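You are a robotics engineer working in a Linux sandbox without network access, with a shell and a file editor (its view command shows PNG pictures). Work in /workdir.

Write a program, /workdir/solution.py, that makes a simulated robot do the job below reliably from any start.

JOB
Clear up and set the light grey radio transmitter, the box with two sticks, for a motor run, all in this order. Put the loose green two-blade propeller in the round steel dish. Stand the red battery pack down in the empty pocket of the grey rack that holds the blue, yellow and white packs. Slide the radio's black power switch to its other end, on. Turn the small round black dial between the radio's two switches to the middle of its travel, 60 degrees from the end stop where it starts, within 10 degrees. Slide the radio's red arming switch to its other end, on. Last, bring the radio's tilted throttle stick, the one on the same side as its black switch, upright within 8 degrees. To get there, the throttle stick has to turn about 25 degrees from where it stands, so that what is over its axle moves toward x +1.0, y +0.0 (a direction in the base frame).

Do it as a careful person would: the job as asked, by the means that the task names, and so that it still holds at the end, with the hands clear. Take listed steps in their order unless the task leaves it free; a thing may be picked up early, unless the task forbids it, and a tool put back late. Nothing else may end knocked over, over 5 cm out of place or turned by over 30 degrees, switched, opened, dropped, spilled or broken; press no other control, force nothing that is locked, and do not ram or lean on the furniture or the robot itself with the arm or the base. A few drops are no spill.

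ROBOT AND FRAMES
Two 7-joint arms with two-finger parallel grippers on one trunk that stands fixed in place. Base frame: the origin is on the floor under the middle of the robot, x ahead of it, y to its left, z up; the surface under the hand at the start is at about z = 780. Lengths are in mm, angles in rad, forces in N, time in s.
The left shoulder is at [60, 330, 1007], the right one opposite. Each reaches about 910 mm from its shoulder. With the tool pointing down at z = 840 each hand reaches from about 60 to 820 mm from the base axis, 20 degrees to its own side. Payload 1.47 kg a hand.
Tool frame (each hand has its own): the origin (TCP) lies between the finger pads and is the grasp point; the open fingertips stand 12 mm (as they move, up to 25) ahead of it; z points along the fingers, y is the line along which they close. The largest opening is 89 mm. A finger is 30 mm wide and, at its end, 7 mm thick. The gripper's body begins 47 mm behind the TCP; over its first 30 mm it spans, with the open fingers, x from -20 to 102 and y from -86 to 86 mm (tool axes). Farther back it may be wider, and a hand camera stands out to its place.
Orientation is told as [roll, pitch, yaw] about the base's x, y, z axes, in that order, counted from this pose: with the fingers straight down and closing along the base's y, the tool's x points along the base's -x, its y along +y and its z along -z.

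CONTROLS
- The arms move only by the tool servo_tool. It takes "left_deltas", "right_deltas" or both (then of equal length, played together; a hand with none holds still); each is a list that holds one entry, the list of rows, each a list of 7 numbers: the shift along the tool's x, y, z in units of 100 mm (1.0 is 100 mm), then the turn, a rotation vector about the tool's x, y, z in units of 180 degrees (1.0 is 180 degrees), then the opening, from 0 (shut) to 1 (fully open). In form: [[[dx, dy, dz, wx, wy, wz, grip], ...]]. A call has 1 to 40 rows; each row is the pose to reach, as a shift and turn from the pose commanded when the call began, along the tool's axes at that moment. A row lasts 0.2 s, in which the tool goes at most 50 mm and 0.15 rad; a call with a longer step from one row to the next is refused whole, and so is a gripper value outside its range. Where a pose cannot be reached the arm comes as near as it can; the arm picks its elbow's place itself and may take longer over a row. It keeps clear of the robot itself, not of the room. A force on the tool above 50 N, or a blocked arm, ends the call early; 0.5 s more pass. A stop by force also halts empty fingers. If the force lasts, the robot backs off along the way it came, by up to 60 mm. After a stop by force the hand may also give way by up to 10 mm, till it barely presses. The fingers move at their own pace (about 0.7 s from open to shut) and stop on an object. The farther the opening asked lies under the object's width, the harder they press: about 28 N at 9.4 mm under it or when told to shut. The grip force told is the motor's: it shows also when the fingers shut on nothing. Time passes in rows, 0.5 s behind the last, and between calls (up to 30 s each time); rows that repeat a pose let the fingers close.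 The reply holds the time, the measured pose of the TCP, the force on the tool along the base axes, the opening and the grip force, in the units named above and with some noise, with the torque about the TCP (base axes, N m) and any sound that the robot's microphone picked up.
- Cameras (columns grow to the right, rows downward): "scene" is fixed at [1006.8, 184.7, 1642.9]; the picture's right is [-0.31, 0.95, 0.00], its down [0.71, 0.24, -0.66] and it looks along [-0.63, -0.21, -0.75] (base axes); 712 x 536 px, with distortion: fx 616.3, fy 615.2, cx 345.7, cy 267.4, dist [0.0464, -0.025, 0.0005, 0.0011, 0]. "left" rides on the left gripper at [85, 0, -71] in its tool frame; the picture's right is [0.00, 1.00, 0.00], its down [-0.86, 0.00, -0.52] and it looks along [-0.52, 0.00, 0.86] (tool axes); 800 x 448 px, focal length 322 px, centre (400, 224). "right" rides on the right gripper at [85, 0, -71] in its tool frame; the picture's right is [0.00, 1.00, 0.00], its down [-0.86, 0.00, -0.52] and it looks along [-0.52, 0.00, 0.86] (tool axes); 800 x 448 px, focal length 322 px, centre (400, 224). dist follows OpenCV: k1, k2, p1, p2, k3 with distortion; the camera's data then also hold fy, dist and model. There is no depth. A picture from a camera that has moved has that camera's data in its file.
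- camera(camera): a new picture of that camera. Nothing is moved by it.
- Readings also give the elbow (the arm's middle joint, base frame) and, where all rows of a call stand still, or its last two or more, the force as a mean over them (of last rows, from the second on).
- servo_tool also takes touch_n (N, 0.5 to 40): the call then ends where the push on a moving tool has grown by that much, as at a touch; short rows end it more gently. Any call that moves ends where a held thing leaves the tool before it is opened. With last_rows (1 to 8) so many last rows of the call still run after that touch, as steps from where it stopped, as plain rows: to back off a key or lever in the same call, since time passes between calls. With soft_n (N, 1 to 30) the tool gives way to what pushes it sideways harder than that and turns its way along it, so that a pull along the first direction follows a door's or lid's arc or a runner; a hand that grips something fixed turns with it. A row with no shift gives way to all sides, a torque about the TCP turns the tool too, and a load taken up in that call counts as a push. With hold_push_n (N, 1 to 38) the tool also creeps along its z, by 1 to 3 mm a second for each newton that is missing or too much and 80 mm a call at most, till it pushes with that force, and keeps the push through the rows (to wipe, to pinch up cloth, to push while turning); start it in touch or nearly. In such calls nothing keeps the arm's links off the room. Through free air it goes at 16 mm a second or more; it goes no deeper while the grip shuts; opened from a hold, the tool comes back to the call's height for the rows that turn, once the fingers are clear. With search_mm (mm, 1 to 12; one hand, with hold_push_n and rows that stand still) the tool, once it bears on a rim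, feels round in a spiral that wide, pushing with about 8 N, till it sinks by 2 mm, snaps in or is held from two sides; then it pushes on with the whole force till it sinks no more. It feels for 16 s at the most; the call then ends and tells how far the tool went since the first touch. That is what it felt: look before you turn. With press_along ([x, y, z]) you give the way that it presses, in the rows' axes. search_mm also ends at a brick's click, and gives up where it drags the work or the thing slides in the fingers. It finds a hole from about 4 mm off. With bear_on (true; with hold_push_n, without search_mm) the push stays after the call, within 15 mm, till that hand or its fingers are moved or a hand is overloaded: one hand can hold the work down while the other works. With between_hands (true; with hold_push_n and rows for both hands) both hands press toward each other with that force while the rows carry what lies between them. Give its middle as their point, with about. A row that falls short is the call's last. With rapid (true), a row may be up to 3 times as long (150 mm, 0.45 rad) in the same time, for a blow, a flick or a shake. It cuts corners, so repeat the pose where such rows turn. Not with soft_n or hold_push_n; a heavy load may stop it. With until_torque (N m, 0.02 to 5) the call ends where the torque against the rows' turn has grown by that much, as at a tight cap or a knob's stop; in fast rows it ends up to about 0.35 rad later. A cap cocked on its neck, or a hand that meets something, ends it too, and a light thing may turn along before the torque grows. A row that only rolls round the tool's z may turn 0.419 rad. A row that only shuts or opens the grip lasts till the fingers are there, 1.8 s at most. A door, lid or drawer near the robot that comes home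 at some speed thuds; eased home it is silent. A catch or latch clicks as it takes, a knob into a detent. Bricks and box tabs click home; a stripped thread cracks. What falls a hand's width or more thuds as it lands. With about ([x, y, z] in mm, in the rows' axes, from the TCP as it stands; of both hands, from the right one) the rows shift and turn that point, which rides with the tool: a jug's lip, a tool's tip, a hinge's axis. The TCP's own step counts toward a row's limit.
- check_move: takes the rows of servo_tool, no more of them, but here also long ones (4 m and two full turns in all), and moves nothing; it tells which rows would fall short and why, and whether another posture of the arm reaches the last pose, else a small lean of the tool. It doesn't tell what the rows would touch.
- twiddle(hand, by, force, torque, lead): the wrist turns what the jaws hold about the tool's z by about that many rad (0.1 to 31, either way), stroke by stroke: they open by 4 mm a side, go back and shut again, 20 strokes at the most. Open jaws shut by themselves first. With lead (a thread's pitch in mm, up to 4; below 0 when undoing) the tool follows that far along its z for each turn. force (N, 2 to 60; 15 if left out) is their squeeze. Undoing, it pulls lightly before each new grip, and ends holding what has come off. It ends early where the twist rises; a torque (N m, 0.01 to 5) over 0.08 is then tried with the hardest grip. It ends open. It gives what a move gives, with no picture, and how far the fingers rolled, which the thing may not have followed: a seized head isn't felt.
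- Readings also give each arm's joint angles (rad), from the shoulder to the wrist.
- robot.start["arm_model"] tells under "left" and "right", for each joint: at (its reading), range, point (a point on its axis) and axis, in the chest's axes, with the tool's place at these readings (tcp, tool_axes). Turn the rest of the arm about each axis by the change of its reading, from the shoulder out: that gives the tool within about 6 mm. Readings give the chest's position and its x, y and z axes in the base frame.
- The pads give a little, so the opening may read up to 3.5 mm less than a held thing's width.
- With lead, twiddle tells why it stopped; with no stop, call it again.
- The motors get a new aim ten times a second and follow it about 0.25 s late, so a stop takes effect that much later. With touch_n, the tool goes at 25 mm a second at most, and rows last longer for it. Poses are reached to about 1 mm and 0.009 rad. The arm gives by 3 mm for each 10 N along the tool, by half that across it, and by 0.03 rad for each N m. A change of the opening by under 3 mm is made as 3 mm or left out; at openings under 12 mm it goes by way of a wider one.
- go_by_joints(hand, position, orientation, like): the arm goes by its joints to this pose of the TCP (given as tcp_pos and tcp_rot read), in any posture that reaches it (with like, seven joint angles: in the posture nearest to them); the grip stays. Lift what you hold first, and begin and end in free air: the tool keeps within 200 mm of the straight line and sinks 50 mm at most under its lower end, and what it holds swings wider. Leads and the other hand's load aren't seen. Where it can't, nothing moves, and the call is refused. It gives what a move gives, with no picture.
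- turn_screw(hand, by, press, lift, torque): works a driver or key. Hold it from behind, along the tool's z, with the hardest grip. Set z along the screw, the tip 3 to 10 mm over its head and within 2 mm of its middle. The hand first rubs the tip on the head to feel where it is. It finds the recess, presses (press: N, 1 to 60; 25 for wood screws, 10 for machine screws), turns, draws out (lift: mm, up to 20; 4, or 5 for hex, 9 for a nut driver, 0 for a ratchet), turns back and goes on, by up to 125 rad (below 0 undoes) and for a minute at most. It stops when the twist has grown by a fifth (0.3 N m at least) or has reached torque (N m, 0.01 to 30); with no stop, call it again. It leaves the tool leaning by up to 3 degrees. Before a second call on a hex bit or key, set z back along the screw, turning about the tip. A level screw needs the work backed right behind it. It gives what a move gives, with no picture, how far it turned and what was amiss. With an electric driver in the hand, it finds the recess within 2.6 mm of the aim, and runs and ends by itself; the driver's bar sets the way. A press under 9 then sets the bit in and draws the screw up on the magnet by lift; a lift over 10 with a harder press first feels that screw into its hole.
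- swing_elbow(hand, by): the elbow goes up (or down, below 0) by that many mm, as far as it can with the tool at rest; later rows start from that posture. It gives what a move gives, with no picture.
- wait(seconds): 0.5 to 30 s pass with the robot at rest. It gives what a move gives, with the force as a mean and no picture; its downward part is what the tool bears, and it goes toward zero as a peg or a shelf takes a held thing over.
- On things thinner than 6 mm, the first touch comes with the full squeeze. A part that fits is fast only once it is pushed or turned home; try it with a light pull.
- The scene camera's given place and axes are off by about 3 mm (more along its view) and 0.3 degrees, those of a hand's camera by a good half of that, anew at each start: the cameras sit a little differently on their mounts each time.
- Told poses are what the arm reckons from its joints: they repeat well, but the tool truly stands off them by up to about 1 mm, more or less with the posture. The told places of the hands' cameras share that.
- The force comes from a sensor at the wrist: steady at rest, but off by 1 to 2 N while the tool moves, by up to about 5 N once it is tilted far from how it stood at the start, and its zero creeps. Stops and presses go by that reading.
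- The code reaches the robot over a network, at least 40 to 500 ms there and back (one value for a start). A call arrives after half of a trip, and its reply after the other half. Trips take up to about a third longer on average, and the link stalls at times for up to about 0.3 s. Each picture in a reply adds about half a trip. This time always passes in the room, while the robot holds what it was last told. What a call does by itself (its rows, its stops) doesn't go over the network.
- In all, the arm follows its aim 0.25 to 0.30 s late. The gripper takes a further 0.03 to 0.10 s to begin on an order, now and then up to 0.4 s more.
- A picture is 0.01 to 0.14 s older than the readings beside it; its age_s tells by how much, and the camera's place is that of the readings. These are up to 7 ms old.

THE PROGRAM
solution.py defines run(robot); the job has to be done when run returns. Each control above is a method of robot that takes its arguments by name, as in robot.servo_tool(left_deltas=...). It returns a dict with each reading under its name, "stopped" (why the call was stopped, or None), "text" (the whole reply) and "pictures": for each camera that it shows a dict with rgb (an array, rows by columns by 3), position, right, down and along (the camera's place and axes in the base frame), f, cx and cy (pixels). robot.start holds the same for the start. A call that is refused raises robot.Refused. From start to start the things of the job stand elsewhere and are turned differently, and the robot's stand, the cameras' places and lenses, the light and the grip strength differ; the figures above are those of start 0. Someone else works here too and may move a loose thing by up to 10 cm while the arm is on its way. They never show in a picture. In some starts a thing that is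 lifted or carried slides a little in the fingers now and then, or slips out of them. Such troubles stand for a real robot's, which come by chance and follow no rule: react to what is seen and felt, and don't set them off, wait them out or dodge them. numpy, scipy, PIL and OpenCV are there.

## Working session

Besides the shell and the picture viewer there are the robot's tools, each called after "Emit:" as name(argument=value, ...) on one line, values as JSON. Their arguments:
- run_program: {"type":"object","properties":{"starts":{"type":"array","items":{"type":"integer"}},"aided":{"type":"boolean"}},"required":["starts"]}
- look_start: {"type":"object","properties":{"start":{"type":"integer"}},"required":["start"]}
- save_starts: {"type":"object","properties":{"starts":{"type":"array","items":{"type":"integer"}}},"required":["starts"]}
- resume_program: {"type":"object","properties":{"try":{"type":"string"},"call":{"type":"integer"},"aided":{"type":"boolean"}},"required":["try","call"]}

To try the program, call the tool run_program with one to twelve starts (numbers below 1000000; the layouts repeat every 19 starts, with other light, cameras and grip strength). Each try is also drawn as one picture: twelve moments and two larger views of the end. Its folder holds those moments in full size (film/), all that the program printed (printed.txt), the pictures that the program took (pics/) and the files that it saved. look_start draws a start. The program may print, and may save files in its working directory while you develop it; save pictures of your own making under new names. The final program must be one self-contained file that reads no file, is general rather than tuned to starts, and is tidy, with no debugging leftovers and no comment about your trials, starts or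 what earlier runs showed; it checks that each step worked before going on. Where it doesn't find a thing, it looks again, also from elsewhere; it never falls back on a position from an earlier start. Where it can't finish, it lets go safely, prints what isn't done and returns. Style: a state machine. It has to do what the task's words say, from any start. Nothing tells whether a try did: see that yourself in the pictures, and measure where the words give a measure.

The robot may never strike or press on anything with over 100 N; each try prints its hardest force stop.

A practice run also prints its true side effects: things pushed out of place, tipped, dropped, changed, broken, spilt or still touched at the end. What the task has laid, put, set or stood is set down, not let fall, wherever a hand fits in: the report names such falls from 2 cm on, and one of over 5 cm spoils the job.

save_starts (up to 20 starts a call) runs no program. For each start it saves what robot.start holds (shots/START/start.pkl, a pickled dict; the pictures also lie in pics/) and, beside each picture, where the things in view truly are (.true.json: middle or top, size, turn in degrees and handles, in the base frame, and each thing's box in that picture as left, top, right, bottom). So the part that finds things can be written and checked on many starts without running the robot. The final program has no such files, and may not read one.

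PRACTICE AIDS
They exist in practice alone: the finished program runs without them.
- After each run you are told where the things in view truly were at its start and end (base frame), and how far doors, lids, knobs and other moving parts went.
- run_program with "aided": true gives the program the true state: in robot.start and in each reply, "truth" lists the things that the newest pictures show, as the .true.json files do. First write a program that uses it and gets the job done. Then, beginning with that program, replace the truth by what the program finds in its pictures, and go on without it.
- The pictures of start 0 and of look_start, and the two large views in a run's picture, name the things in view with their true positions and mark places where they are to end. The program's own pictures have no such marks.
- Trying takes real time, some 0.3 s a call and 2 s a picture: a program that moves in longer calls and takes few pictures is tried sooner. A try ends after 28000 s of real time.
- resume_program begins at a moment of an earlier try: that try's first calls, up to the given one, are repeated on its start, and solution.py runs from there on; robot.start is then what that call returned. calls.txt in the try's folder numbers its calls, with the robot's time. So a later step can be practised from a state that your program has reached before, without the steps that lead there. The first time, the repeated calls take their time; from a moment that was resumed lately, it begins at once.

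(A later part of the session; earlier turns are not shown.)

```bash
cd /workdir && for r in runs/012_*; do echo "## $r"; grep "DROPPED\|SEATED\|^==\|!!" $r/log.txt | sed 's/^== \([A-Z_]*\) .*/\1/' | cut -c1-90 | tr '\n' ' ' | sed 's/DROPPED/\nDROPPED/g' | cut -c1-420; echo; done
```

```text
## runs/012_start0
SURVEY TAKE_PACK 
DROPPED 1 at -13 -8 [([-15.0, -10.0, 64.0], 0)] SEAT_PACK CHECK_RACK TAKE_PACK 
DROPPED 2 at -35 -2 [([-22.0, 1.0, 64.0], 0)] SEAT_PACK CHECK_RACK TAKE_PACK !!  Setback the red pack has moved TAKE_PACK !!  Setback the red pack has moved TAKE_PACK !!  Setback the red pack has moved TAKE_PACK 
DROPPED 3 at -2 -22 [([14.0, -23.0, 64.0], 0)] SEAT_PACK CHECK_RACK TAKE_PACK !!  Setback the red pack isn't where it was TAKE_PACK !!  Setback the hand touched something on its way down TAKE_PACK !!  Setback the red pack has moved TAKE_PACK !!  Setback the red pack keeps moving TAKE_PACK !!  Setback the hand touched something on its way down TAKE_PACK !!  Setback the red pack keeps moving TAKE_PACK !!  Setback the r
DROPPED 4 at -31 0 [([-98.0, -19.0, 16.0], 90)] SEAT_PACK CHECK_RACK TAKE_PACK TAKE_LYING_PACK STAND_PACK_UP TAKE_PACK 
DROPPED 5 at -11 18 [([-11.0, 18.0, 64.0], 0)] SEAT_PACK CHECK_RACK TAKE_PACK !!  Setback the red pack has moved TAKE_PACK !!  Setback the red pack has moved TAKE_PACK !!  Setback the red pack has moved TAKE_PACK !!  Setback the red pack has moved TAKE_PACK !!  Setback the red pack has moved TAKE_PACK !!  Setback the red pack has moved TAKE_PACK 
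DROPPED 6 at -20 39 [([-19.0, 89.0, 19.0], 90)] SEAT_PACK CHECK_RACK TAKE_PACK TAKE_LYING_PACK STAND_PACK_UP TAKE_PACK 

## runs/012_start3
SURVEY TAKE_PACK 
DROPPED 1 at -1 14 [([2.0, -9.0, 45.0], 72)] SEAT_PACK CHECK_RACK TAKE_PACK TAKE_LYING_PACK !!  Setback the red pack isn't where it was TAKE_PACK TAKE_LYING_PACK !!  Setback the red pack isn't where it was TAKE_PACK TAKE_LYING_PACK !!  Setback the red pack isn't where it was TAKE_PACK TAKE_LYING_PACK !!  Setback the red pack isn't where it was TAKE_PACK TAKE_LYING_PACK !!  Setback the red pack isn't where it was TAKE

## runs/012_start8
SURVEY TAKE_PACK 
DROPPED 1 at -8 33 [([-13.0, 83.0, 19.0], 90)] SEAT_PACK CHECK_RACK TAKE_PACK TAKE_LYING_PACK STAND_PACK_UP TAKE_PACK 
DROPPED 2 at -7 15 [([-8.0, 14.0, 64.0], 0)] SEAT_PACK CHECK_RACK TAKE_PACK !!  Setback the red pack has moved TAKE_PACK !!  Setback the red pack has moved TAKE_PACK !!  Setback the red pack has moved TAKE_PACK !!  Setback the red pack keeps moving TAKE_PACK !!  Setback the red pack has moved TAKE_PACK !!  Setback the red pack keeps moving TAKE_PACK !!  Setback the red pack has moved TAKE_PACK !!  Setback the red pac
```

```bash
cd /workdir && cat src/00_head.py src/30_models.py src/40_find.py
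```

```text
import itertools
from collections import Counter
from enum import Enum, auto
from typing import NamedTuple

import cv2
import numpy as np
from scipy.optimize import least_squares
from scipy.spatial.transform import Rotation

TAU = 2 * np.pi
UP = np.array([0.0, 0.0, 1.0])
BENCH_Z = 780.0


def unit(vectors):
    return vectors / np.maximum(np.linalg.norm(vectors, axis=-1, keepdims=True), 1e-9)


def wrap(angle, period=TAU):
    return (angle + period / 2) % period - period / 2


def heading(yaw):
    return np.array([np.cos(yaw), np.sin(yaw), 0.0])


def turned(axis, angles):
    """Rotation matrices about one coordinate axis."""
    return Rotation.from_rotvec(np.multiply.outer(angles, np.eye(3)[axis])).as_matrix()


def corners(*spans):
    return np.array(list(itertools.product(*spans)), float)


def at_height(point, height):
    """The point that lies over another, `height` above the bench."""
    return np.array([point[0], point[1], BENCH_Z + height])



# ---------------------------------------------------------------------------------- what the things look like
# A model is a table of painted points, a row for each: place, normal, tint, and a rank from 0 to 1
# by which it can be thinned out evenly. Things that stand have their origin on the bench.

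BLACK, CHARCOAL, DARK, GREY, WHITE = (42, 42, 45), (56, 56, 60), (70, 70, 72), (135, 135, 140), (200, 200, 200)
RED, ORANGE, YELLOW, GREEN, BLUE = (190, 62, 55), (200, 125, 40), (195, 165, 50), (55, 145, 78), (65, 120, 190)
BENCH, DISPLAY = (76, 93, 84), (155, 175, 160)
REDDER, GREENER, BLUER, YELLOWER, ORANGER, DARKER = (0, 1, 0), (0, -1, 0), (0, -0.4, 1), (0, 0, -1), (0, 1, -1), (-1, 0, 0)

PACK_SIZE = np.array([33.0, 38.0, 72.0])
POCKET_FLOOR, POCKET_PITCH, RACK_TOP = 6.0, 60.0, 28.0
DISH_FLOOR, DISH_FLOOR_RADIUS, DISH_RIM, DISH_RIM_RADIUS = 14.0, 62.0, 43.0, 75.0
RADIO_FACE, KNOB_TOP, DIAL_TOP = 42.0, 53.0, 57.0
SWITCH_X, SWITCH_MIDDLE, DIAL_STOP = 10.0, 54.0, np.radians(60)
BOTTLE_HEIGHT = 230.0
THROTTLE_PIVOT, STICK_LENGTH = np.array([-46.0, 52.0, 38.0]), 42.0


def scatter(count, first, second):
    """Two coordinates spread evenly over their spans, as are any first few of them."""
    fraction = (np.outer([0.7548777, 0.5698403], np.arange(count)) + 0.5) % 1
    return np.interp(fraction[0], (0, 1), first), np.interp(fraction[1], (0, 1), second)


def face(place, normal, colour, *marks):
    """Points of one colour; each mark is a mask of points and the colour that those have instead."""
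    points = np.stack(np.broadcast_arrays(*place), -1)
    rgb = np.tile(colour, (len(points), 1))
    for where, paint in marks:
        rgb[where] = paint
    return np.c_[points, np.broadcast_to(normal, points.shape), tint(rgb), np.linspace(0, 1, len(points), endpoint=False)]


def moved(model, shift, turn=np.eye(3)):
    return np.c_[model[:, :3] @ turn.T + shift, model[:, 3:6] @ turn.T, model[:, 6:]]


def outline(length, width, height, count, sides=range(4)):
    """The bench round a box: beside its foot on the near sides, and past its top on the far sides."""
    parts = []
    for side in sides:
        out, half = np.roll([length / 2, width / 2], side)
        x, y = scatter(count, (out + 1, out + 12), (-half, half))
        strips = np.r_[face((x, y, 0), (1, 0, 0), BENCH), face((x, y, height), (-1, 0, 0), BENCH)]
        parts.append(moved(strips, 0, turned(2, side * TAU / 4)))
    return np.concatenate(parts)


def propeller_model():
    x, y = scatter(900, (-46, 46), (-13, 13))
    blades = np.hypot((np.abs(x) - 21) / 17, y / 5.2) < 1
    return face((x, y, 6), UP, BENCH, (blades | (np.hypot(x, y) < 5.5), GREEN))


def pack_model(colour):
    """A battery pack about its middle."""
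    x, y = scatter(500, (-15, 15), (-18, 18))
    ends = [face((x, y, 36), UP, CHARCOAL, ((np.abs(x) < 6.2) & (np.abs(y) < 17), colour)), face((x, y, -36), -UP, CHARCOAL)[:200]]
    u, z = scatter(250, (-1, 1), (-35, 34))
    band, label = (z > 23) & (z < 31), (z > 3) & (z < 17)
    half = np.r_[face((16, 18 * u, z), (1, 0, 0), CHARCOAL, (band, colour)),
                 face((15 * u, 18.5, z), (0, 1, 0), CHARCOAL, (z < 3, DARK), (band | label, colour))]
    return np.concatenate(ends + [half, moved(half, 0, turned(2, np.pi))])


def racked_pack_model(colour, pocket):
    pack = pack_model(colour)
    return moved(pack[pack[:, 2] > 15], (pocket * POCKET_PITCH, 0, POCKET_FLOOR + PACK_SIZE[2] / 2))


def rack_model():
    """The rack about its empty pocket, with the other packs along x."""
    x, y = scatter(900, (-30, 30), (-31, 31))
    return np.r_[face((x, y, RACK_TOP - 2), UP, GREY, ((np.abs(x) < 19) & (np.abs(y) < 21), BLACK)),
                 outline(60, 62, RACK_TOP, 150, sides=(1, 2, 3)),
                 racked_pack_model(BLUE, 1), racked_pack_model(YELLOW, 2), racked_pack_model(WHITE, 3)]


def radio_model():
    """The radio about its dial, with the aerial along x."""
    x, y = scatter(6000, (-112, -5), (-83, 83))
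    edge = np.maximum(np.abs(x + 91.9) - 12.9, np.abs(y) - 35)
    gimbal = np.hypot(x - THROTTLE_PIVOT[0], np.abs(y) - THROTTLE_PIVOT[1])
    panel = face((x, y, RADIO_FACE), UP, GREY, (edge < 0, DARK), (edge < -1.6, DISPLAY), (gimbal < 24.8, BLACK))
    x, y = scatter(900, (-5, 28), (-83, 83))
    controls = (np.hypot(x, y) < 9) | ((np.abs(x - 10) < 5) & (np.abs(np.abs(y) - 54) < 13))
    return np.r_[panel[(gimbal > 17) | (panel[:, 9] < 0.2)], face((x, y, RADIO_FACE + 3), UP, GREY, (controls, DARK)),
                 moved(outline(147, 172, RADIO_FACE, 250), (-43, 0, 0))]


def bottle_model():
    height, angle = scatter(900, (0, 1), (0, TAU))
    out = np.stack([np.cos(angle), np.sin(angle), 0 * angle], -1)
    z = height * BOTTLE_HEIGHT
    radius = np.interp(z, (0, 105, 145, BOTTLE_HEIGHT), (30, 30, 13, 13))
    body = face((out * radius[:, None] + np.outer(z, UP)).T, out, WHITE, ((z > 160) & (z < 180), ORANGE))
    return np.r_[body[z < 215], face((out * (40 + 15 * height[:, None]) + UP * 20).T, UP, BENCH)[:300]]


def held_pack_model():
    """The pack as the hand's camera sees it: between black fingers, its lower part against the bench."""
    y, z = scatter(1200, (-24, 24), (-44, 34))
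    beside = (np.abs(y) > 18) & (z < -10)
    front = face((15.8, y, z), (1, 0, 0), BLACK, (beside | (z < -35.5), BENCH))[(np.abs(y) < 18) | (z < -10)]
    y, z = scatter(500, (-22, 22), (19, 34))
    band = face((16.5, y, z), (1, 0, 0), BLACK, ((z > 23) & (z < 31) & (np.abs(y) < 18.7), RED))
    x, y = scatter(700, (-14, 14), (-20, 20))
    return np.r_[front[front[:, 2] < 19], band, face((x, y, 36), UP, BLACK, ((np.abs(x) < 6.2) & (np.abs(y) < 17), RED))]


def switch_model(colour):
    """The half of a switch's knob that is seen against the panel and not against its slot."""
    x, y = scatter(400, (0.5, 6), (-12, 12))
    return face((x, y, KNOB_TOP), UP, GREY, (np.abs(y) < 6, colour))


def dial_model():
    """The dial's top, with its mark along x."""
    x, y = scatter(2500, (-10, 10), (-10, 10))
    top = face((x, y, DIAL_TOP), UP, BLACK, ((x > 1.5) & (np.abs(y) < 1.1), WHITE))
    return top[np.hypot(x, y) < 8]


def stick_model():
    """A stick's light top against its gimbal, upright over the pivot."""
    x, y = scatter(800, (-8, 8), (-8, 8))
    return face((x, y, STICK_LENGTH), UP, BLACK, (np.hypot(x, y) < 5.2, GREY))[np.hypot(x, y) < 8]


class Thing(NamedTuple):
    """Something to be found on the bench.

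    `spots` stand out from what is around them (place, radius, change of tint), `boxes` enclose the
    thing (span in x, span in y, height), and a match of `sure` or more leaves no doubt that it is seen.
    """
    name: str
    model: np.ndarray
    spots: list
    boxes: list
    sure: float


def resting_pack(turn, spot):
    length, width, height = np.abs(turn @ PACK_SIZE)
    model = np.r_[moved(pack_model(RED), UP * height / 2, turn), outline(length, width, height, 100)]
    return Thing("red pack", model, [(spot, 10, REDDER)], [((-length / 2, length / 2), (-width / 2, width / 2), height)], 0.68)


PROPELLER = Thing("green propeller", propeller_model(), [((0, 0, 6), 12, GREENER)], [], 0.6)
DISH = Thing("steel dish", None, [], [((-70, 70), (-70, 70), DISH_RIM)], 0.6)
BOTTLE = Thing("spray bottle", bottle_model(), [((0, 0, 170), 14, ORANGER)],
               [((-45, 45), (-45, 45), BOTTLE_HEIGHT)], 0.55)
PACK = resting_pack(np.eye(3), (0, 0, 70))
PACK_ON_SIDE = resting_pack(turned(1, TAU / 4), (27, 0, 30))
PACK_ON_LABEL = resting_pack(turned(1, TAU / 4) @ turned(2, TAU / 4), (18, 0, 35))
SEATED_PACK = Thing("red pack", racked_pack_model(RED, 0), [], [], 0.68)
RACK = Thing("rack", rack_model(), [((POCKET_PITCH, 0, 74), 10, BLUER), ((2 * POCKET_PITCH, 0, 74), 10, YELLOWER)],
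             [((-30, 210), (-31, 31), RACK_TOP), ((43, 197), (-19, 19), 78)], 0.68)
RADIO = Thing("radio", radio_model(), [((-46, side * 52, RADIO_FACE), 22, DARKER) for side in (-1, 1)],
              [((-116, 70), (-86, 86), DIAL_TOP), ((-70, -35), (-58, 58), 81)], 0.68)


# ---------------------------------------------------------------------------------- finding things

PLAN_STEP = 2.5
SURROUNDINGS = 170.0


class Sighting(NamedTuple):
    """Where a thing is on the bench, and how well the picture matched it."""
    thing: Thing
    pose: np.ndarray
    match: float

    @property
    def yaw(self):
        return self.pose[2]

    def point(self, x=0.0, y=0.0, z=0.0):
        return at_height(self.pose, 0) + turned(2, self.yaw) @ [x, y, z]

    def middle(self):
        return self.point(np.mean(self.thing.boxes[0][0])) if self.thing.boxes else self.point()

    def is_near(self, other, distance):
        return np.linalg.norm((self.pose - other.pose) * [1, 1, 50]) < distance

    def gaps(self, points):
        """How far points are from the boxes round the thing; less than zero inside."""
        local = (points - self.point()) @ turned(2, self.yaw)
        gaps = np.full(points.shape[:-1], np.inf)
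        for (back, front), (right, left), top in self.thing.boxes:
            outside = np.maximum(local - [front, left, top], [back, right, -np.inf] - local)
            gaps = np.minimum(gaps, np.linalg.norm(np.maximum(outside, 0), axis=-1) + np.minimum(outside.max(-1), 0))
        return gaps


def on_bench(poses):
    """The turns and origins of poses given as x, y and yaw."""
    return turned(2, poses[:, 2]), np.c_[poses[:, :2], np.full(len(poses), BENCH_Z)]


def sample(view, model, turns, origins):
    """For each placing and point of a model: the colour there, whether it faces the camera and whether it is in clear view."""
    back = turns.transpose(0, 2, 1)
    points = model[:, :3] @ back + origins[:, None]
    seen, clear = view.read(view.project(points))
    return seen, np.sum(model[:, 3:6] @ back * unit(view.position - points), -1) > 0.08, clear


def agreement(shared, seen, painted):
    """A correlation from sums of products, lessened where the two contrasts differ in strength."""
    return shared / (0.7 * np.sqrt(seen * painted) + 0.15 * (seen + painted) + 1e-3)


def likeness(view, model, turns, origins):
    """For each placing of a model, how well its colours agree with the picture: 1 at best.

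    Half of it is taken channel by channel, so that glare, which upsets the lightness, leaves the hues their say.
    """
    seen, facing, clear = sample(view, model, turns, origins)
    weight = (facing & clear)[..., None].astype(np.float32)
    count = weight.sum(1, keepdims=True) + 1e-3
    seen, painted = ((colours - (colours * weight).sum(1, keepdims=True) / count) * weight * np.float32([1, 1.4, 1.4])
                     for colours in (seen, model[:, 6:9].astype(np.float32)))
    sums = np.array([np.einsum("mnc,mnc->mc", a, b) for a, b in ((seen, painted), (seen, seen), (painted, painted))])
    match = (agreement(*sums.sum(2)) + np.average(agreement(*sums), 1, sums[2] + 1e-6)) / 2
    return match * np.interp(count.ravel() / (facing.sum(1) + 1), (0.1, 0.35, 0.7, 1), (0, 0.85, 0.97, 1))


def climb(rate, starts, steps, rounds):
    """Pattern search for the highest rating from several starts at once. Returns the ends and their ratings, best first."""
    best = np.array(starts, float)
    steps = np.tile(np.array(steps, float), (len(best), 1))
    pattern = corners(*[(0, -1, 1)] * best.shape[1])
    for _ in range(rounds):
        trials = best[:, None] + steps[:, None] * pattern
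        ratings = rate(trials.reshape(-1, best.shape[1])).reshape(len(best), -1)
        choice = ratings.argmax(1)
        best = trials[np.arange(len(best)), choice]
        steps[choice == 0] /= 2
    order = np.argsort(-ratings.max(1))
    return best[order], ratings.max(1)[order]


def plan_view(view, height):
    """The picture spread out over the level at a height: the places, their colours and which of them show."""
    x, y = np.meshgrid(np.arange(120, 980, PLAN_STEP), np.arange(-780, 780, PLAN_STEP), indexing="ij")
    places = np.stack([x, y, np.full_like(x, BENCH_Z + height)], -1)
    return places, *view.read(view.project(places))


def find_spots(view, height, radius, change, near):
    """Places at a height where the picture has a spot of that size and change of tint."""
    places, colours, clear = plan_view(view, height)
    level, clear = (colours @ np.float32(change)) * clear, clear.astype(np.float32)
    inner, outer = (cv2.GaussianBlur(level, (0, 0), size) / (cv2.GaussianBlur(clear, (0, 0), size) + 1e-4)
                    for size in np.array([0.6, 1.6]) * radius / PLAN_STEP)
    response = (inner - outer) * clear * is_around(places, near)
    rows, columns = np.nonzero((response >= cv2.dilate(response, np.ones((9, 9)))) & (response > 0))
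    return places[rows, columns, :2][np.argsort(-response[rows, columns])[:14]]


def settle(view, thing, starts):
    """The best sighting of a thing near any of these poses."""
    sparse = thing.model[thing.model[:, 9] < 400 / len(thing.model)]
    steps = np.array([1, 1, 2 / np.ptp(thing.model[:, 0])])
    poses, _ = climb(lambda poses: likeness(view, sparse, *on_bench(poses)), starts, 6 * steps, 8)
    poses, matches = climb(lambda poses: likeness(view, thing.model, *on_bench(poses)), poses[:2], steps, 8)
    return Sighting(thing, poses[0], matches[0])


def is_around(places, near):
    """Which places are close enough to be meant by `near`; all of them, if that is None."""
    return np.ones(places.shape[:-1], bool) if near is None else np.linalg.norm((places - near)[..., :2], axis=-1) < SURROUNDINGS


def search(view, thing, near=None):
    """The best sighting of a thing in a picture: anywhere, or around a place."""
    if thing is DISH:
        return search_dish(view, near)
    yaws = np.arange(40) * TAU / 40
    sparse = thing.model[thing.model[:, 9] < 400 / len(thing.model)]
    starts = []
    for place, radius, change in thing.spots:
        for rank, spot in enumerate(find_spots(view, place[2], radius, change, near)):
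            poses = np.c_[spot - (turned(2, yaws) @ place)[:, :2], yaws]
            matches = likeness(view, sparse, *on_bench(poses))
            bests = np.flatnonzero((matches >= np.roll(matches, 1)) & (matches >= np.roll(matches, -1)))
            starts += [(matches[best] + 0.2 / (1 + rank), poses[best]) for best in bests]
    starts.sort(key=lambda start: -start[0])
    return settle(view, thing, [pose for _, pose in starts[:20]] or [np.zeros(3)])


def follow(view, last):
    """The best sighting close to the last one, by the parts of the thing that should show there."""
    if last.thing is DISH:
        return search_dish(view, last.point())
    _, facing, clear = sample(view, last.thing.model, *on_bench(last.pose[None]))
    part = last.thing.model[(facing & clear)[0]]
    if len(part) < 100:
        return last._replace(match=0.0)
    steps = np.array([1, 1, 1 / 80])
    poses, matches = climb(lambda poses: likeness(view, part, *on_bench(poses)), [last.pose], steps, 12)
    return Sighting(last.thing, poses[0], matches[0])


def circle_votes(view, height, radius):
    """For each place at a height, how much of a circle round it runs along edges in the picture."""
    places, colours, clear = plan_view(view, height)
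    colours = cv2.GaussianBlur(colours, (0, 0), 0.6)
    slope = cv2.Sobel(colours, cv2.CV_32F, 1, 0) + 1j * cv2.Sobel(colours, cv2.CV_32F, 0, 1)
    grain = np.sum(slope ** 2, -1) / (np.sum(np.abs(slope) ** 2, -1) + 0.05) * cv2.erode(np.uint8(clear), np.ones((5, 5)))
    span = np.arange(-(radius // PLAN_STEP) - 3, radius // PLAN_STEP + 4) * PLAN_STEP
    offset = span + 1j * span[:, None]
    circle = np.exp(2j * np.angle(offset) - ((np.abs(offset) - radius) / 3) ** 2)
    circle /= np.abs(circle).sum()
    return places, sum(cv2.filter2D(np.float32(part(grain)), -1, np.float32(part(circle))) for part in (np.real, np.imag))


def search_dish(view, near):
    """Steel mirrors what is around it, so the dish is told by the circles of its rim and floor."""
    places, rim = circle_votes(view, DISH_RIM, DISH_RIM_RADIUS)
    votes = (rim + circle_votes(view, DISH_FLOOR, DISH_FLOOR_RADIUS)[1]) * is_around(places, near)
    best = np.unravel_index(votes.argmax(), votes.shape)
    return Sighting(DISH, places[best] * [1, 1, 0], 0.6 * votes[best])


def read_switch(view, radio, side, colour):
    """Where a switch's knob stands along the radio's y."""
    places = side * np.arange(42, 66.1, 0.5)
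    origins = np.array([radio.point(SWITCH_X, y) for y in places])
    matches = likeness(view, switch_model(colour), turned(2, np.full(len(places), radio.yaw)), origins)
    return places[matches.argmax()], matches.max()


def read_dial(view, radio):
    """The angle from the radio's x to the dial's mark."""
    model = dial_model()
    starts = [radio.pose + [0, 0, angle] for angle in np.radians(np.arange(-75, 76, 15))]
    poses, matches = climb(lambda poses: likeness(view, model, *on_bench(poses)), starts, [0.5, 0.5, 0.06], 12)
    return poses[0, 2] - radio.yaw, matches[0]


def read_stick(view, radio):
    """The throttle stick's tilt toward the radio's x."""
    tilts = np.radians(np.arange(-32, 32.1, 0.5))
    origins = np.tile(radio.point(*THROTTLE_PIVOT), (len(tilts), 1))
    matches = likeness(view, stick_model(), turned(2, radio.yaw) @ turned(1, tilts), origins)
    return tilts[matches.argmax()], matches.max()


def green_in_dish(view, dish):
    """The area on the dish's floor that is green."""
    places, colours, clear = plan_view(view, DISH_FLOOR + 6)
    redness = colours[clear & (np.linalg.norm(places - dish.point(), axis=-1) < DISH_FLOOR_RADIUS), 1]
    return np.sum(redness < np.median(redness) - 0.17) * PLAN_STEP ** 2


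def in_hand(holds):
    """The turns and origins, in the tool frame, of packs held with these offsets along x and z and turns about y."""
    return turned(1, holds[..., 2]) * [1, -1, -1], holds[..., :2] @ np.eye(3)[::2]


def read_hold(view, tool, last):
    """How the pack sits between the fingers, given how it sat last."""
    model = held_pack_model()

    def rate(holds):
        turns, origins = in_hand(holds)
        slid = np.linalg.norm((holds - last) * [1, 1, 40], axis=1)
        return likeness(view, model, tool.axes @ turns, tool.position + origins @ tool.axes.T) - (slid / 70) ** 2

    starts = last + corners((0, -8, 8), (0, -6, 8, 16), np.linspace(-0.45, 0.45, 7))
    holds, matches = climb(rate, starts[np.argsort(-rate(starts))[:8]], [2, 2, 0.05], 20)
    return holds[0] if matches[0] > 0.45 else last
```

```bash
cd /workdir && cat src/60_job.py
```

```text
# ---------------------------------------------------------------------------------- the job

class State(Enum):
    SURVEY = auto()
    TAKE_PROPELLER = auto()
    LAY_PROPELLER = auto()
    CHECK_DISH = auto()
    TAKE_PACK = auto()
    TAKE_LYING_PACK = auto()
    LAY_PACK_OUT = auto()
    STAND_PACK_UP = auto()
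    SEAT_PACK = auto()
    CHECK_RACK = auto()
    CHECK_RADIO = auto()
    SWITCH_POWER = auto()
    TURN_DIAL = auto()
    SWITCH_ARMING = auto()
    RAISE_THROTTLE = auto()
    DONE = auto()


STEPS = ("put the propeller in the dish", "stand the red pack in the rack", "slide the power switch on",
         "turn the dial to the middle", "slide the arming switch on", "bring the throttle stick upright")
RADIO_STATES = (State.SWITCH_POWER, State.TURN_DIAL, State.SWITCH_ARMING, State.RAISE_THROTTLE)
SWITCHES = {State.SWITCH_POWER: (1, BLACK), State.SWITCH_ARMING: (-1, RED)}
MOST_VISITS = {**dict.fromkeys(State, 8), State.TAKE_PACK: 14, State.CHECK_RADIO: 24}
EITHER_WAY, LEANS = (0, np.pi), (0, 0.1, -0.1, 0.2, -0.2, 0.3, -0.3)
ALL_ROUND = np.arange(12) * TAU / 12
RETRY_AT = {State.TAKE_LYING_PACK: State.TAKE_PACK, **dict.fromkeys(RADIO_STATES, State.CHECK_RADIO)}


class Job:
    """The state machine. Each state is the method of the same name, and returns the next state."""

    def __init__(self, robot):
        self.robot = robot
        self.hands = [Hand(robot, side) for side in ("left", "right")]
        self.hand = self.hands[0]
        self.visits = Counter()
        self.steps_done = self.setbacks = 0
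        self.chance = np.random.default_rng(0)
        self.seen = {}
        self.wide_views = []
        self.switch_starts = {}
        self.dial_angle = self.stick_tilt = None

    def run(self):
        state, trouble = State.SURVEY, "it didn't work"
        while state is not State.DONE:
            self.visits[state] += 1
            if self.visits[state] > MOST_VISITS[state]:
                print(f"Stopped at {state.name}: {trouble}. Not done: {'; '.join(STEPS[self.steps_done:])}.")
                break
            try:
                state = getattr(self, state.name.lower())()
            except (Setback, self.robot.Refused) as setback:
                trouble = str(setback)
                print(f"{state.name}: {trouble}")
                state = RETRY_AT.get(state, state)
                self.setbacks += 1
                self.attempt(self.back_off)
        else:
            print("All steps are done.")
        self.attempt(self.let_go)
        self.attempt(self.park)

    def attempt(self, action):
        try:
            action()
        except (Setback, self.robot.Refused) as setback:
            print(f"{action.__name__}: {setback}")

    def back_off(self):
        height = self.hand.aim.position[2] - BENCH_Z
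        if height < 130:
            self.hand.move(self.hand.aim.raised(min(130 - height, 25 if self.hand.holds else 90)), step=15)

    def let_go(self):
        """Sets down whatever is still held, on the freest part of the bench nearby."""
        hand = self.hand
        if hand.holds:
            pose = hand.aim._replace(position=at_height(self.free_places(hand.aim.position)[0], 150))
            self.attempt(lambda: hand.travel(pose, self.obstacles()))
            hand.move(hand.aim.raised(BENCH_Z + 20 - hand.aim.position[2]), step=3, touch_n=4)
            hand.grip(hand.told("grip_width") + 25)

    def park(self):
        self.hand.park(self.obstacles())

    # Planning

    def obstacles(self, but=None):
        return [sighting for name, sighting in self.seen.items() if name != but]

    def free_places(self, near):
        """Places on the open bench, those first that are close to a point and well away from everything else."""
        places = corners(np.arange(360, 490, 30), np.arange(-300, 400, 30), [BENCH_Z + 20])
        room = np.min([np.full(len(places), 130)] + [obstacle.gaps(places) for obstacle in self.obstacles(PACK.name)], 0)
        return places[np.argsort(np.linalg.norm(places - at_height(near, 20), axis=1) - 4 * room)] - 20 * UP

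    def choose(self, plan, choices, opening, but=None, roomy=False):
        """Takes the hand and the choice whose plan, a list of poses, is easiest and within reach. Returns the choice.

        After setbacks, plans that are nearly as easy get their turn. With `roomy`, no crowded plan is taken.
        """
        points, obstacles = hand_points(opening), self.obstacles(but)
        options = []
        for choice in choices:
            poses = plan(*choice)
            crowded = sum(crowding([pose], points, obstacles) for pose in poses)
            if roomy and crowded > 0:
                continue
            for hand in [self.hand] if self.hand.holds else self.hands:
                turning = np.abs(np.diff([hand.winding(pose) for pose in [hand.aim] + poses])).sum()
                distance = np.linalg.norm(poses[0].position - hand.shoulder) / 100
                cost = 3 * crowded + sum(map(hand.strain, poses)) + turning + distance + 3 * (hand is not self.hand)
                options.append((cost + self.chance.uniform(0, min(self.setbacks, 4)), hand, choice, poses))
        for _, hand, choice, poses in sorted(options, key=lambda option: option[0])[:12]:
            if hand is not self.hand:
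                self.park()
                self.hand = hand
            way = [pose for start, goal in zip([hand.aim] + poses, poses) for pose in hand.route(start, goal, obstacles, 50)]
            if hand.can_follow(way):
                return choice
        if options and not self.hand.holds:
            self.park()
        raise Setback("no hand reaches there")

    # Looking

    def scene_view(self):
        return View(self.robot.camera(camera="scene")["pictures"]["scene"])

    def view_from_above(self, point, height=230):
        aside = 90 if self.hand.holds else 0

        def plan(yaw, lean):
            return [Pose(at_height(point, height) - turned(2, yaw) @ [25, aside, 0], yaw, lean)]

        choice = self.choose(plan, itertools.product(ALL_ROUND, (0, 0.2, -0.2)), FULL_OPENING)
        self.hand.travel(*plan(*choice), self.obstacles())
        return self.hand.look()

    def likely_places(self, things):
        """Where to look for a thing: where it was last, where wide views suggest, and then all over the bench."""
        if things[0].name in self.seen:
            yield self.seen.pop(things[0].name).middle()
        hints = [search(view, thing) for view in [self.scene_view()] + self.wide_views for thing in things]
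        support = [sum(other.match for other in hints if np.linalg.norm(other.middle() - hint.middle()) < 40) for hint in hints]
        yield from (hints[index].middle() for index in np.argsort(support)[::-1][:5])
        yield from corners((340, 560), (-400, -130, 130, 400), [BENCH_Z])

    def locate(self, *things):
        """Finds a thing, in any of its forms, with a hand's camera from above."""
        tried = []
        for place in self.likely_places(things):
            if any(np.linalg.norm(place - other) < 50 for other in tried):
                continue
            tried.append(place)
            try:
                view = self.view_from_above(place, 230 + 30 * (len(tried) > 1))
            except Setback:
                continue
            best = max((search(view, thing, place) for thing in things), key=lambda sighting: sighting.match)
            if best.match >= best.thing.sure:
                self.seen[best.thing.name] = best
                return best
        raise Setback(f"the {things[0].name} isn't to be seen")

    def look_again(self, last, view=None):
        """Where a thing is now, from where the hand is."""
        view = view or self.hand.look()
        seen = follow(view, last)
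        if seen.match < last.thing.sure or not seen.is_near(last, 10):
            elsewhere = search(view, last.thing, last.middle())
            if elsewhere.match > max(last.thing.sure, seen.match + 0.03):
                seen = elsewhere
        if seen.match < 0.42:
            raise Setback(f"the {last.thing.name} isn't where it was")
        self.seen[last.thing.name] = seen
        return seen

    def approach(self, sighting, plan, choices, opening, hover):
        """Hovers over the first pose of the best plan until the thing stays put, then goes down to it. Returns the plan."""
        choices, name = list(choices), sighting.thing.name
        for _ in range(4):
            choice = self.choose(lambda *choice: plan(sighting, *choice), choices, opening, but=name)
            self.hand.opening = opening
            self.hand.travel(plan(sighting, *choice)[0].raised(hover), self.obstacles())
            last, sighting = sighting, self.look_again(sighting)
            if sighting.is_near(last, 10):
                break
        else:
            raise Setback(f"the {name} keeps moving")
        poses = plan(sighting, *choice)
        self.hand.lower(poses[0])
        if not self.look_again(sighting).is_near(sighting, 7):
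            raise Setback(f"the {name} has moved")
        return poses

    # States

    def survey(self):
        """Calibrates the hands' cameras, and looks over the bench for what must not be knocked."""
        views = [View(self.robot.start["pictures"]["scene"])]
        for self.hand in self.hands:
            self.hand.move(self.hand.aim.raised(max(0, self.hand.rest.position[2] - self.hand.aim.position[2])))
            self.park()
            picture = self.robot.camera(camera=self.hand.side)["pictures"][self.hand.side]
            if not self.hand.calibrate(picture):
                self.hand.calibrate(self.robot.start["pictures"][self.hand.side])
            views.append(self.hand.look(picture))
        self.wide_views = views[1:]
        for thing in (BOTTLE, RADIO, RACK, PACK):
            best = max((search(view, thing) for view in views), key=lambda sighting: sighting.match)
            if best.match >= thing.sure:
                self.seen[thing.name] = best
        self.locate(DISH)
        return State.TAKE_PROPELLER

    def take_propeller(self):
        dish = self.seen.get(DISH.name) or self.locate(DISH)

        def plan(propeller, turn, lean, yaw_at_dish):
            return [tips_at(propeller.point(z=2), propeller.yaw + turn, lean), tips_at(dish.point(z=DISH_RIM + 15), yaw_at_dish, lean)]

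        self.approach(self.locate(PROPELLER), plan, itertools.product(EITHER_WAY, LEANS[:5], ALL_ROUND[::2]), opening=40, hover=80)
        if not 5 < self.hand.grip(0) < 16:
            self.hand.grip(40)
            raise Setback("the fingers missed the propeller")
        return State.LAY_PROPELLER

    def lay_propeller(self):
        hand, lean = self.hand, self.hand.aim.lean
        if not hand.holds:
            return State.CHECK_DISH
        dish = self.seen.get(DISH.name) or self.locate(DISH)

        def plan(yaw):
            return [tips_at(dish.point(z=DISH_FLOOR + 2), yaw, lean)]

        choice = self.choose(plan, zip(hand.aim.yaw + ALL_ROUND), 12, but=DISH.name)
        hand.travel(plan(*choice)[0].raised(DISH_RIM), self.obstacles(), lowest=DISH_RIM + 15)
        last = self.seen.pop(DISH.name)
        dish = self.look_again(last)
        if not dish.is_near(last, 10):
            raise Setback("the dish has moved")
        if not -4 < hand.set_down(*plan(*choice), force=3) < 20:
            raise Setback("the propeller didn't reach the dish's floor")
        hand.grip(30)
        return State.CHECK_DISH

    def check_dish(self):
        self.back_off()
        self.hand.grip(FULL_OPENING)
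        dish = self.locate(DISH)
        if green_in_dish(self.hand.look(), dish) < 150:
            return State.TAKE_PROPELLER
        self.steps_done = 1
        self.locate(RACK)
        return State.TAKE_PACK

    def take_pack(self):
        rack = self.seen.get(RACK.name) or self.locate(RACK)
        pack = self.locate(PACK, PACK_ON_SIDE, PACK_ON_LABEL)
        if pack.thing is not PACK:
            return State.TAKE_LYING_PACK

        def plan(pack, turn, lean, turn_at_rack):
            return [pack_at(pack.point(), pack.yaw + turn, hold_at(STANDING_GRIP, lean)),
                    pack_at(rack.point(z=POCKET_FLOOR), rack.yaw + turn_at_rack, hold_at(STANDING_GRIP, lean))]

        pose, _ = self.approach(pack, plan, itertools.product(EITHER_WAY, LEANS, EITHER_WAY), opening=PACK_OPENING, hover=80)
        self.grip_pack(hold_at(STANDING_GRIP, pose.lean))
        return State.SEAT_PACK

    def grip_pack(self, hold):
        if not 29 < self.hand.grip(0) < 42:
            self.hand.grip(PACK_OPENING)
            raise Setback("the fingers missed the pack")
        self.hand.hold = hold

    def take_lying_pack(self):
        """Comes in at a slant past the pack's top end, so as to stand it up; where there is no room for that, from above."""
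        pack = self.seen[PACK.name]

        def plan(pack, turn, lean):
            return [lying_grip(pack.point(), pack.yaw, turn, lean)]

        try:
            choices = [self.choose(lambda *choice: plan(pack, *choice), [(0, SLANT)], PACK_OPENING, but=PACK.name, roomy=True)]
        except Setback:
            choices = itertools.product(EITHER_WAY, LEANS[:5])
        pose, = self.approach(pack, plan, choices, opening=PACK_OPENING, hover=80)
        way = np.sign(np.cos(pose.yaw - self.seen[PACK.name].yaw))
        self.grip_pack(hold_at(np.multiply(LYING_GRIP, (way, 1, 1)), pose.lean + way * TAU / 4))
        return State.STAND_PACK_UP if pose.lean == SLANT else State.LAY_PACK_OUT

    def put_pack_down(self, plan, thing):
        """Sets the held pack down on the open bench by the first pose of the best plan."""
        hand = self.hand
        self.seen[PACK.name] = Sighting(thing, np.r_[hand.aim.position[:2], 0], 0.0)
        if hand.holds:
            places = self.free_places(hand.aim.position)[:40:8]
            place, yaw = self.choose(plan, itertools.product(places, ALL_ROUND), PACK_OPENING, but=PACK.name)
            hand.travel(plan(place, yaw)[0].raised(30), self.obstacles(PACK.name), lowest=30)
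            self.seen[PACK.name] = Sighting(thing, np.r_[place[:2], yaw], 0.0)
            hand.set_down(plan(place, yaw)[0], force=4)
            hand.grip(PACK_OPENING)
            hand.move(hand.aim.raised(80))
        return State.TAKE_PACK

    def lay_pack_out(self):
        """Lays the pack where it can be taken at a slant."""
        turn, lean = np.pi * (self.hand.hold[2] < 0), self.hand.aim.lean

        def plan(place, yaw):
            return [lying_grip(place, yaw, turn, lean), lying_grip(place, yaw, 0, SLANT)]

        return self.put_pack_down(plan, PACK_ON_SIDE)

    def stand_pack_up(self):
        return self.put_pack_down(lambda place, yaw: [pack_at(place, yaw, self.hand.hold)], PACK)

    def seat_pack(self):
        hand = self.hand
        if not hand.holds:
            self.seen[PACK.name] = Sighting(PACK, np.r_[hand.aim.position[:2], 0], 0.0)
            return State.CHECK_RACK
        self.seen.pop(PACK.name, None)
        rack = self.seen.get(RACK.name) or self.locate(RACK)

        def plan(turn):
            return [pack_at(rack.point(z=POCKET_FLOOR), rack.yaw + turn, hand.hold)]

        choice = self.choose(plan, zip(EITHER_WAY), 38)
        hand.travel(plan(*choice)[0].raised(RACK_TOP + 16), self.obstacles(), lowest=RACK_TOP + 22)
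        for _ in range(3):
            view = hand.look()
            goal, = plan(*choice)
            if np.linalg.norm((goal.position - hand.aim.position)[:2]) < 2 and abs(goal.lean - hand.aim.lean) < 0.04:
                break
            hand.move(goal.raised(RACK_TOP + 10), step=10)
        seen = follow(view, rack)
        if seen.match < 0.55 or not seen.is_near(rack, 5):
            if not self.locate(RACK).is_near(rack, 4):
                raise Setback("the rack has moved")
            hand.travel(goal.raised(RACK_TOP + 10), self.obstacles())
        hand.move(goal.raised(hand.aim.position[2] - goal.position[2]))
        if hand.set_down(goal, force=6) > 8:
            del self.seen[RACK.name]
            raise Setback("the pack didn't go down into the pocket")
        hand.grip(PACK_OPENING)
        return State.CHECK_RACK

    def check_rack(self):
        self.back_off()
        self.hand.grip(FULL_OPENING)
        rack = self.seen.get(RACK.name) or self.locate(RACK)
        view = self.view_from_above(rack.point(POCKET_PITCH / 2), 190)
        rack = self.look_again(rack, view)
        pack = follow(view, rack._replace(thing=SEATED_PACK))
        if pack.match < SEATED_PACK.sure or not pack.is_near(rack, 8):
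            return State.TAKE_PACK
        self.seen[RACK.name] = rack._replace(thing=RACK._replace(boxes=[((-30, 210), (-31, 31), 78)]))
        self.seen.pop(PACK.name, None)
        self.steps_done = 2
        return State.CHECK_RADIO

    def check_radio(self):
        """Reads the radio's controls from above, and goes on with the first that isn't set."""
        radio = self.seen.pop(RADIO.name, None) or self.locate(RADIO)

        def plan(lean):
            return [Pose(radio.point(-5, 10, 190), radio.yaw, lean)]

        self.seen[RADIO.name] = radio
        choice = self.choose(plan, zip(LEANS), FULL_OPENING)
        self.back_off()
        self.hand.opening = FULL_OPENING
        self.hand.travel(*plan(*choice), self.obstacles())
        view = self.hand.look()
        last = self.seen.pop(RADIO.name)
        radio = self.look_again(last, view)
        if not radio.is_near(last, 15):
            return State.CHECK_RADIO
        readings = [read_switch(view, radio, *SWITCHES[State.SWITCH_POWER]), read_dial(view, radio),
                    read_switch(view, radio, *SWITCHES[State.SWITCH_ARMING]), read_stick(view, radio)]
        if min(match for _, match in readings) < 0.5:
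            raise Setback("the radio's controls can't be made out")
        (power, _), (self.dial_angle, _), (arming, _), (self.stick_tilt, _) = readings
        are_set = [self.is_slid(State.SWITCH_POWER, power), abs(self.dial_angle) < np.radians(6),
                   self.is_slid(State.SWITCH_ARMING, arming), abs(self.stick_tilt) < np.radians(4.5)]
        first = (are_set + [False]).index(False)
        self.steps_done = 2 + first
        return (*RADIO_STATES, State.DONE)[first]

    def is_slid(self, switch, place):
        """Whether a switch's knob is at the other end from where it was first seen."""
        offset = place - SWITCHES[switch][0] * SWITCH_MIDDLE
        return offset * self.switch_starts.setdefault(switch, np.sign(offset)) < -2.5

    def slide(self, switch):
        """Pushes a switch's knob over with the side of the shut fingers."""
        middle, end = SWITCHES[switch][0] * SWITCH_MIDDLE, self.switch_starts[switch]
        further = 0.7 * min(self.visits[switch] - 1, 3)

        def plan(radio, lean):
            return [tips_at(radio.point(SWITCH_X, middle + end * offset, RADIO_FACE + 5), radio.yaw, lean) for offset in (23, 8 - further, 13)]

        _, pushed, clear = self.approach(self.seen[RADIO.name], plan, zip(LEANS[:5]), opening=0, hover=53)
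        self.hand.move(pushed, clear, step=2)
        return State.CHECK_RADIO

    def switch_power(self):
        return self.slide(State.SWITCH_POWER)

    def switch_arming(self):
        return self.slide(State.SWITCH_ARMING)

    def turn_dial(self):
        at_stop = abs(abs(self.dial_angle) - DIAL_STOP) < np.radians(12)
        turn = -np.sign(self.dial_angle) * DIAL_STOP if at_stop else -self.dial_angle

        def plan(radio, yaw, lean):
            return [tips_at(radio.point(z=RADIO_FACE + 5), radio.yaw + yaw + turn * part, lean) for part in np.linspace(0, 1, 4)]

        poses = self.approach(self.seen[RADIO.name], plan, itertools.product(ALL_ROUND, LEANS[:5]), opening=34, hover=53)
        if self.hand.grip(13) > 15:
            self.hand.move(*poses[1:])
        self.hand.grip(34)
        return State.CHECK_RADIO

    def raise_throttle(self):
        """Pushes the stick's knob with the edge of the shut fingers."""
        side = np.sign(self.stick_tilt)
        upright = 20.3 - 0.7 * min(self.visits[State.RAISE_THROTTLE] - 1, 3)
        start = upright + STICK_LENGTH * abs(np.sin(self.stick_tilt)) + 11

        def plan(radio, lean):
            return [tips_at(radio.point(*THROTTLE_PIVOT + [side * offset, 0, STICK_LENGTH - 12]), radio.yaw, lean)
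                    for offset in (start, upright, upright + 9)]

        _, pushed, clear = self.approach(self.seen[RADIO.name], plan, zip(LEANS[:5]), opening=0, hover=35)
        self.hand.move(pushed, clear, step=2)
        return State.CHECK_RADIO


def run(robot):
    Job(robot).run()
```

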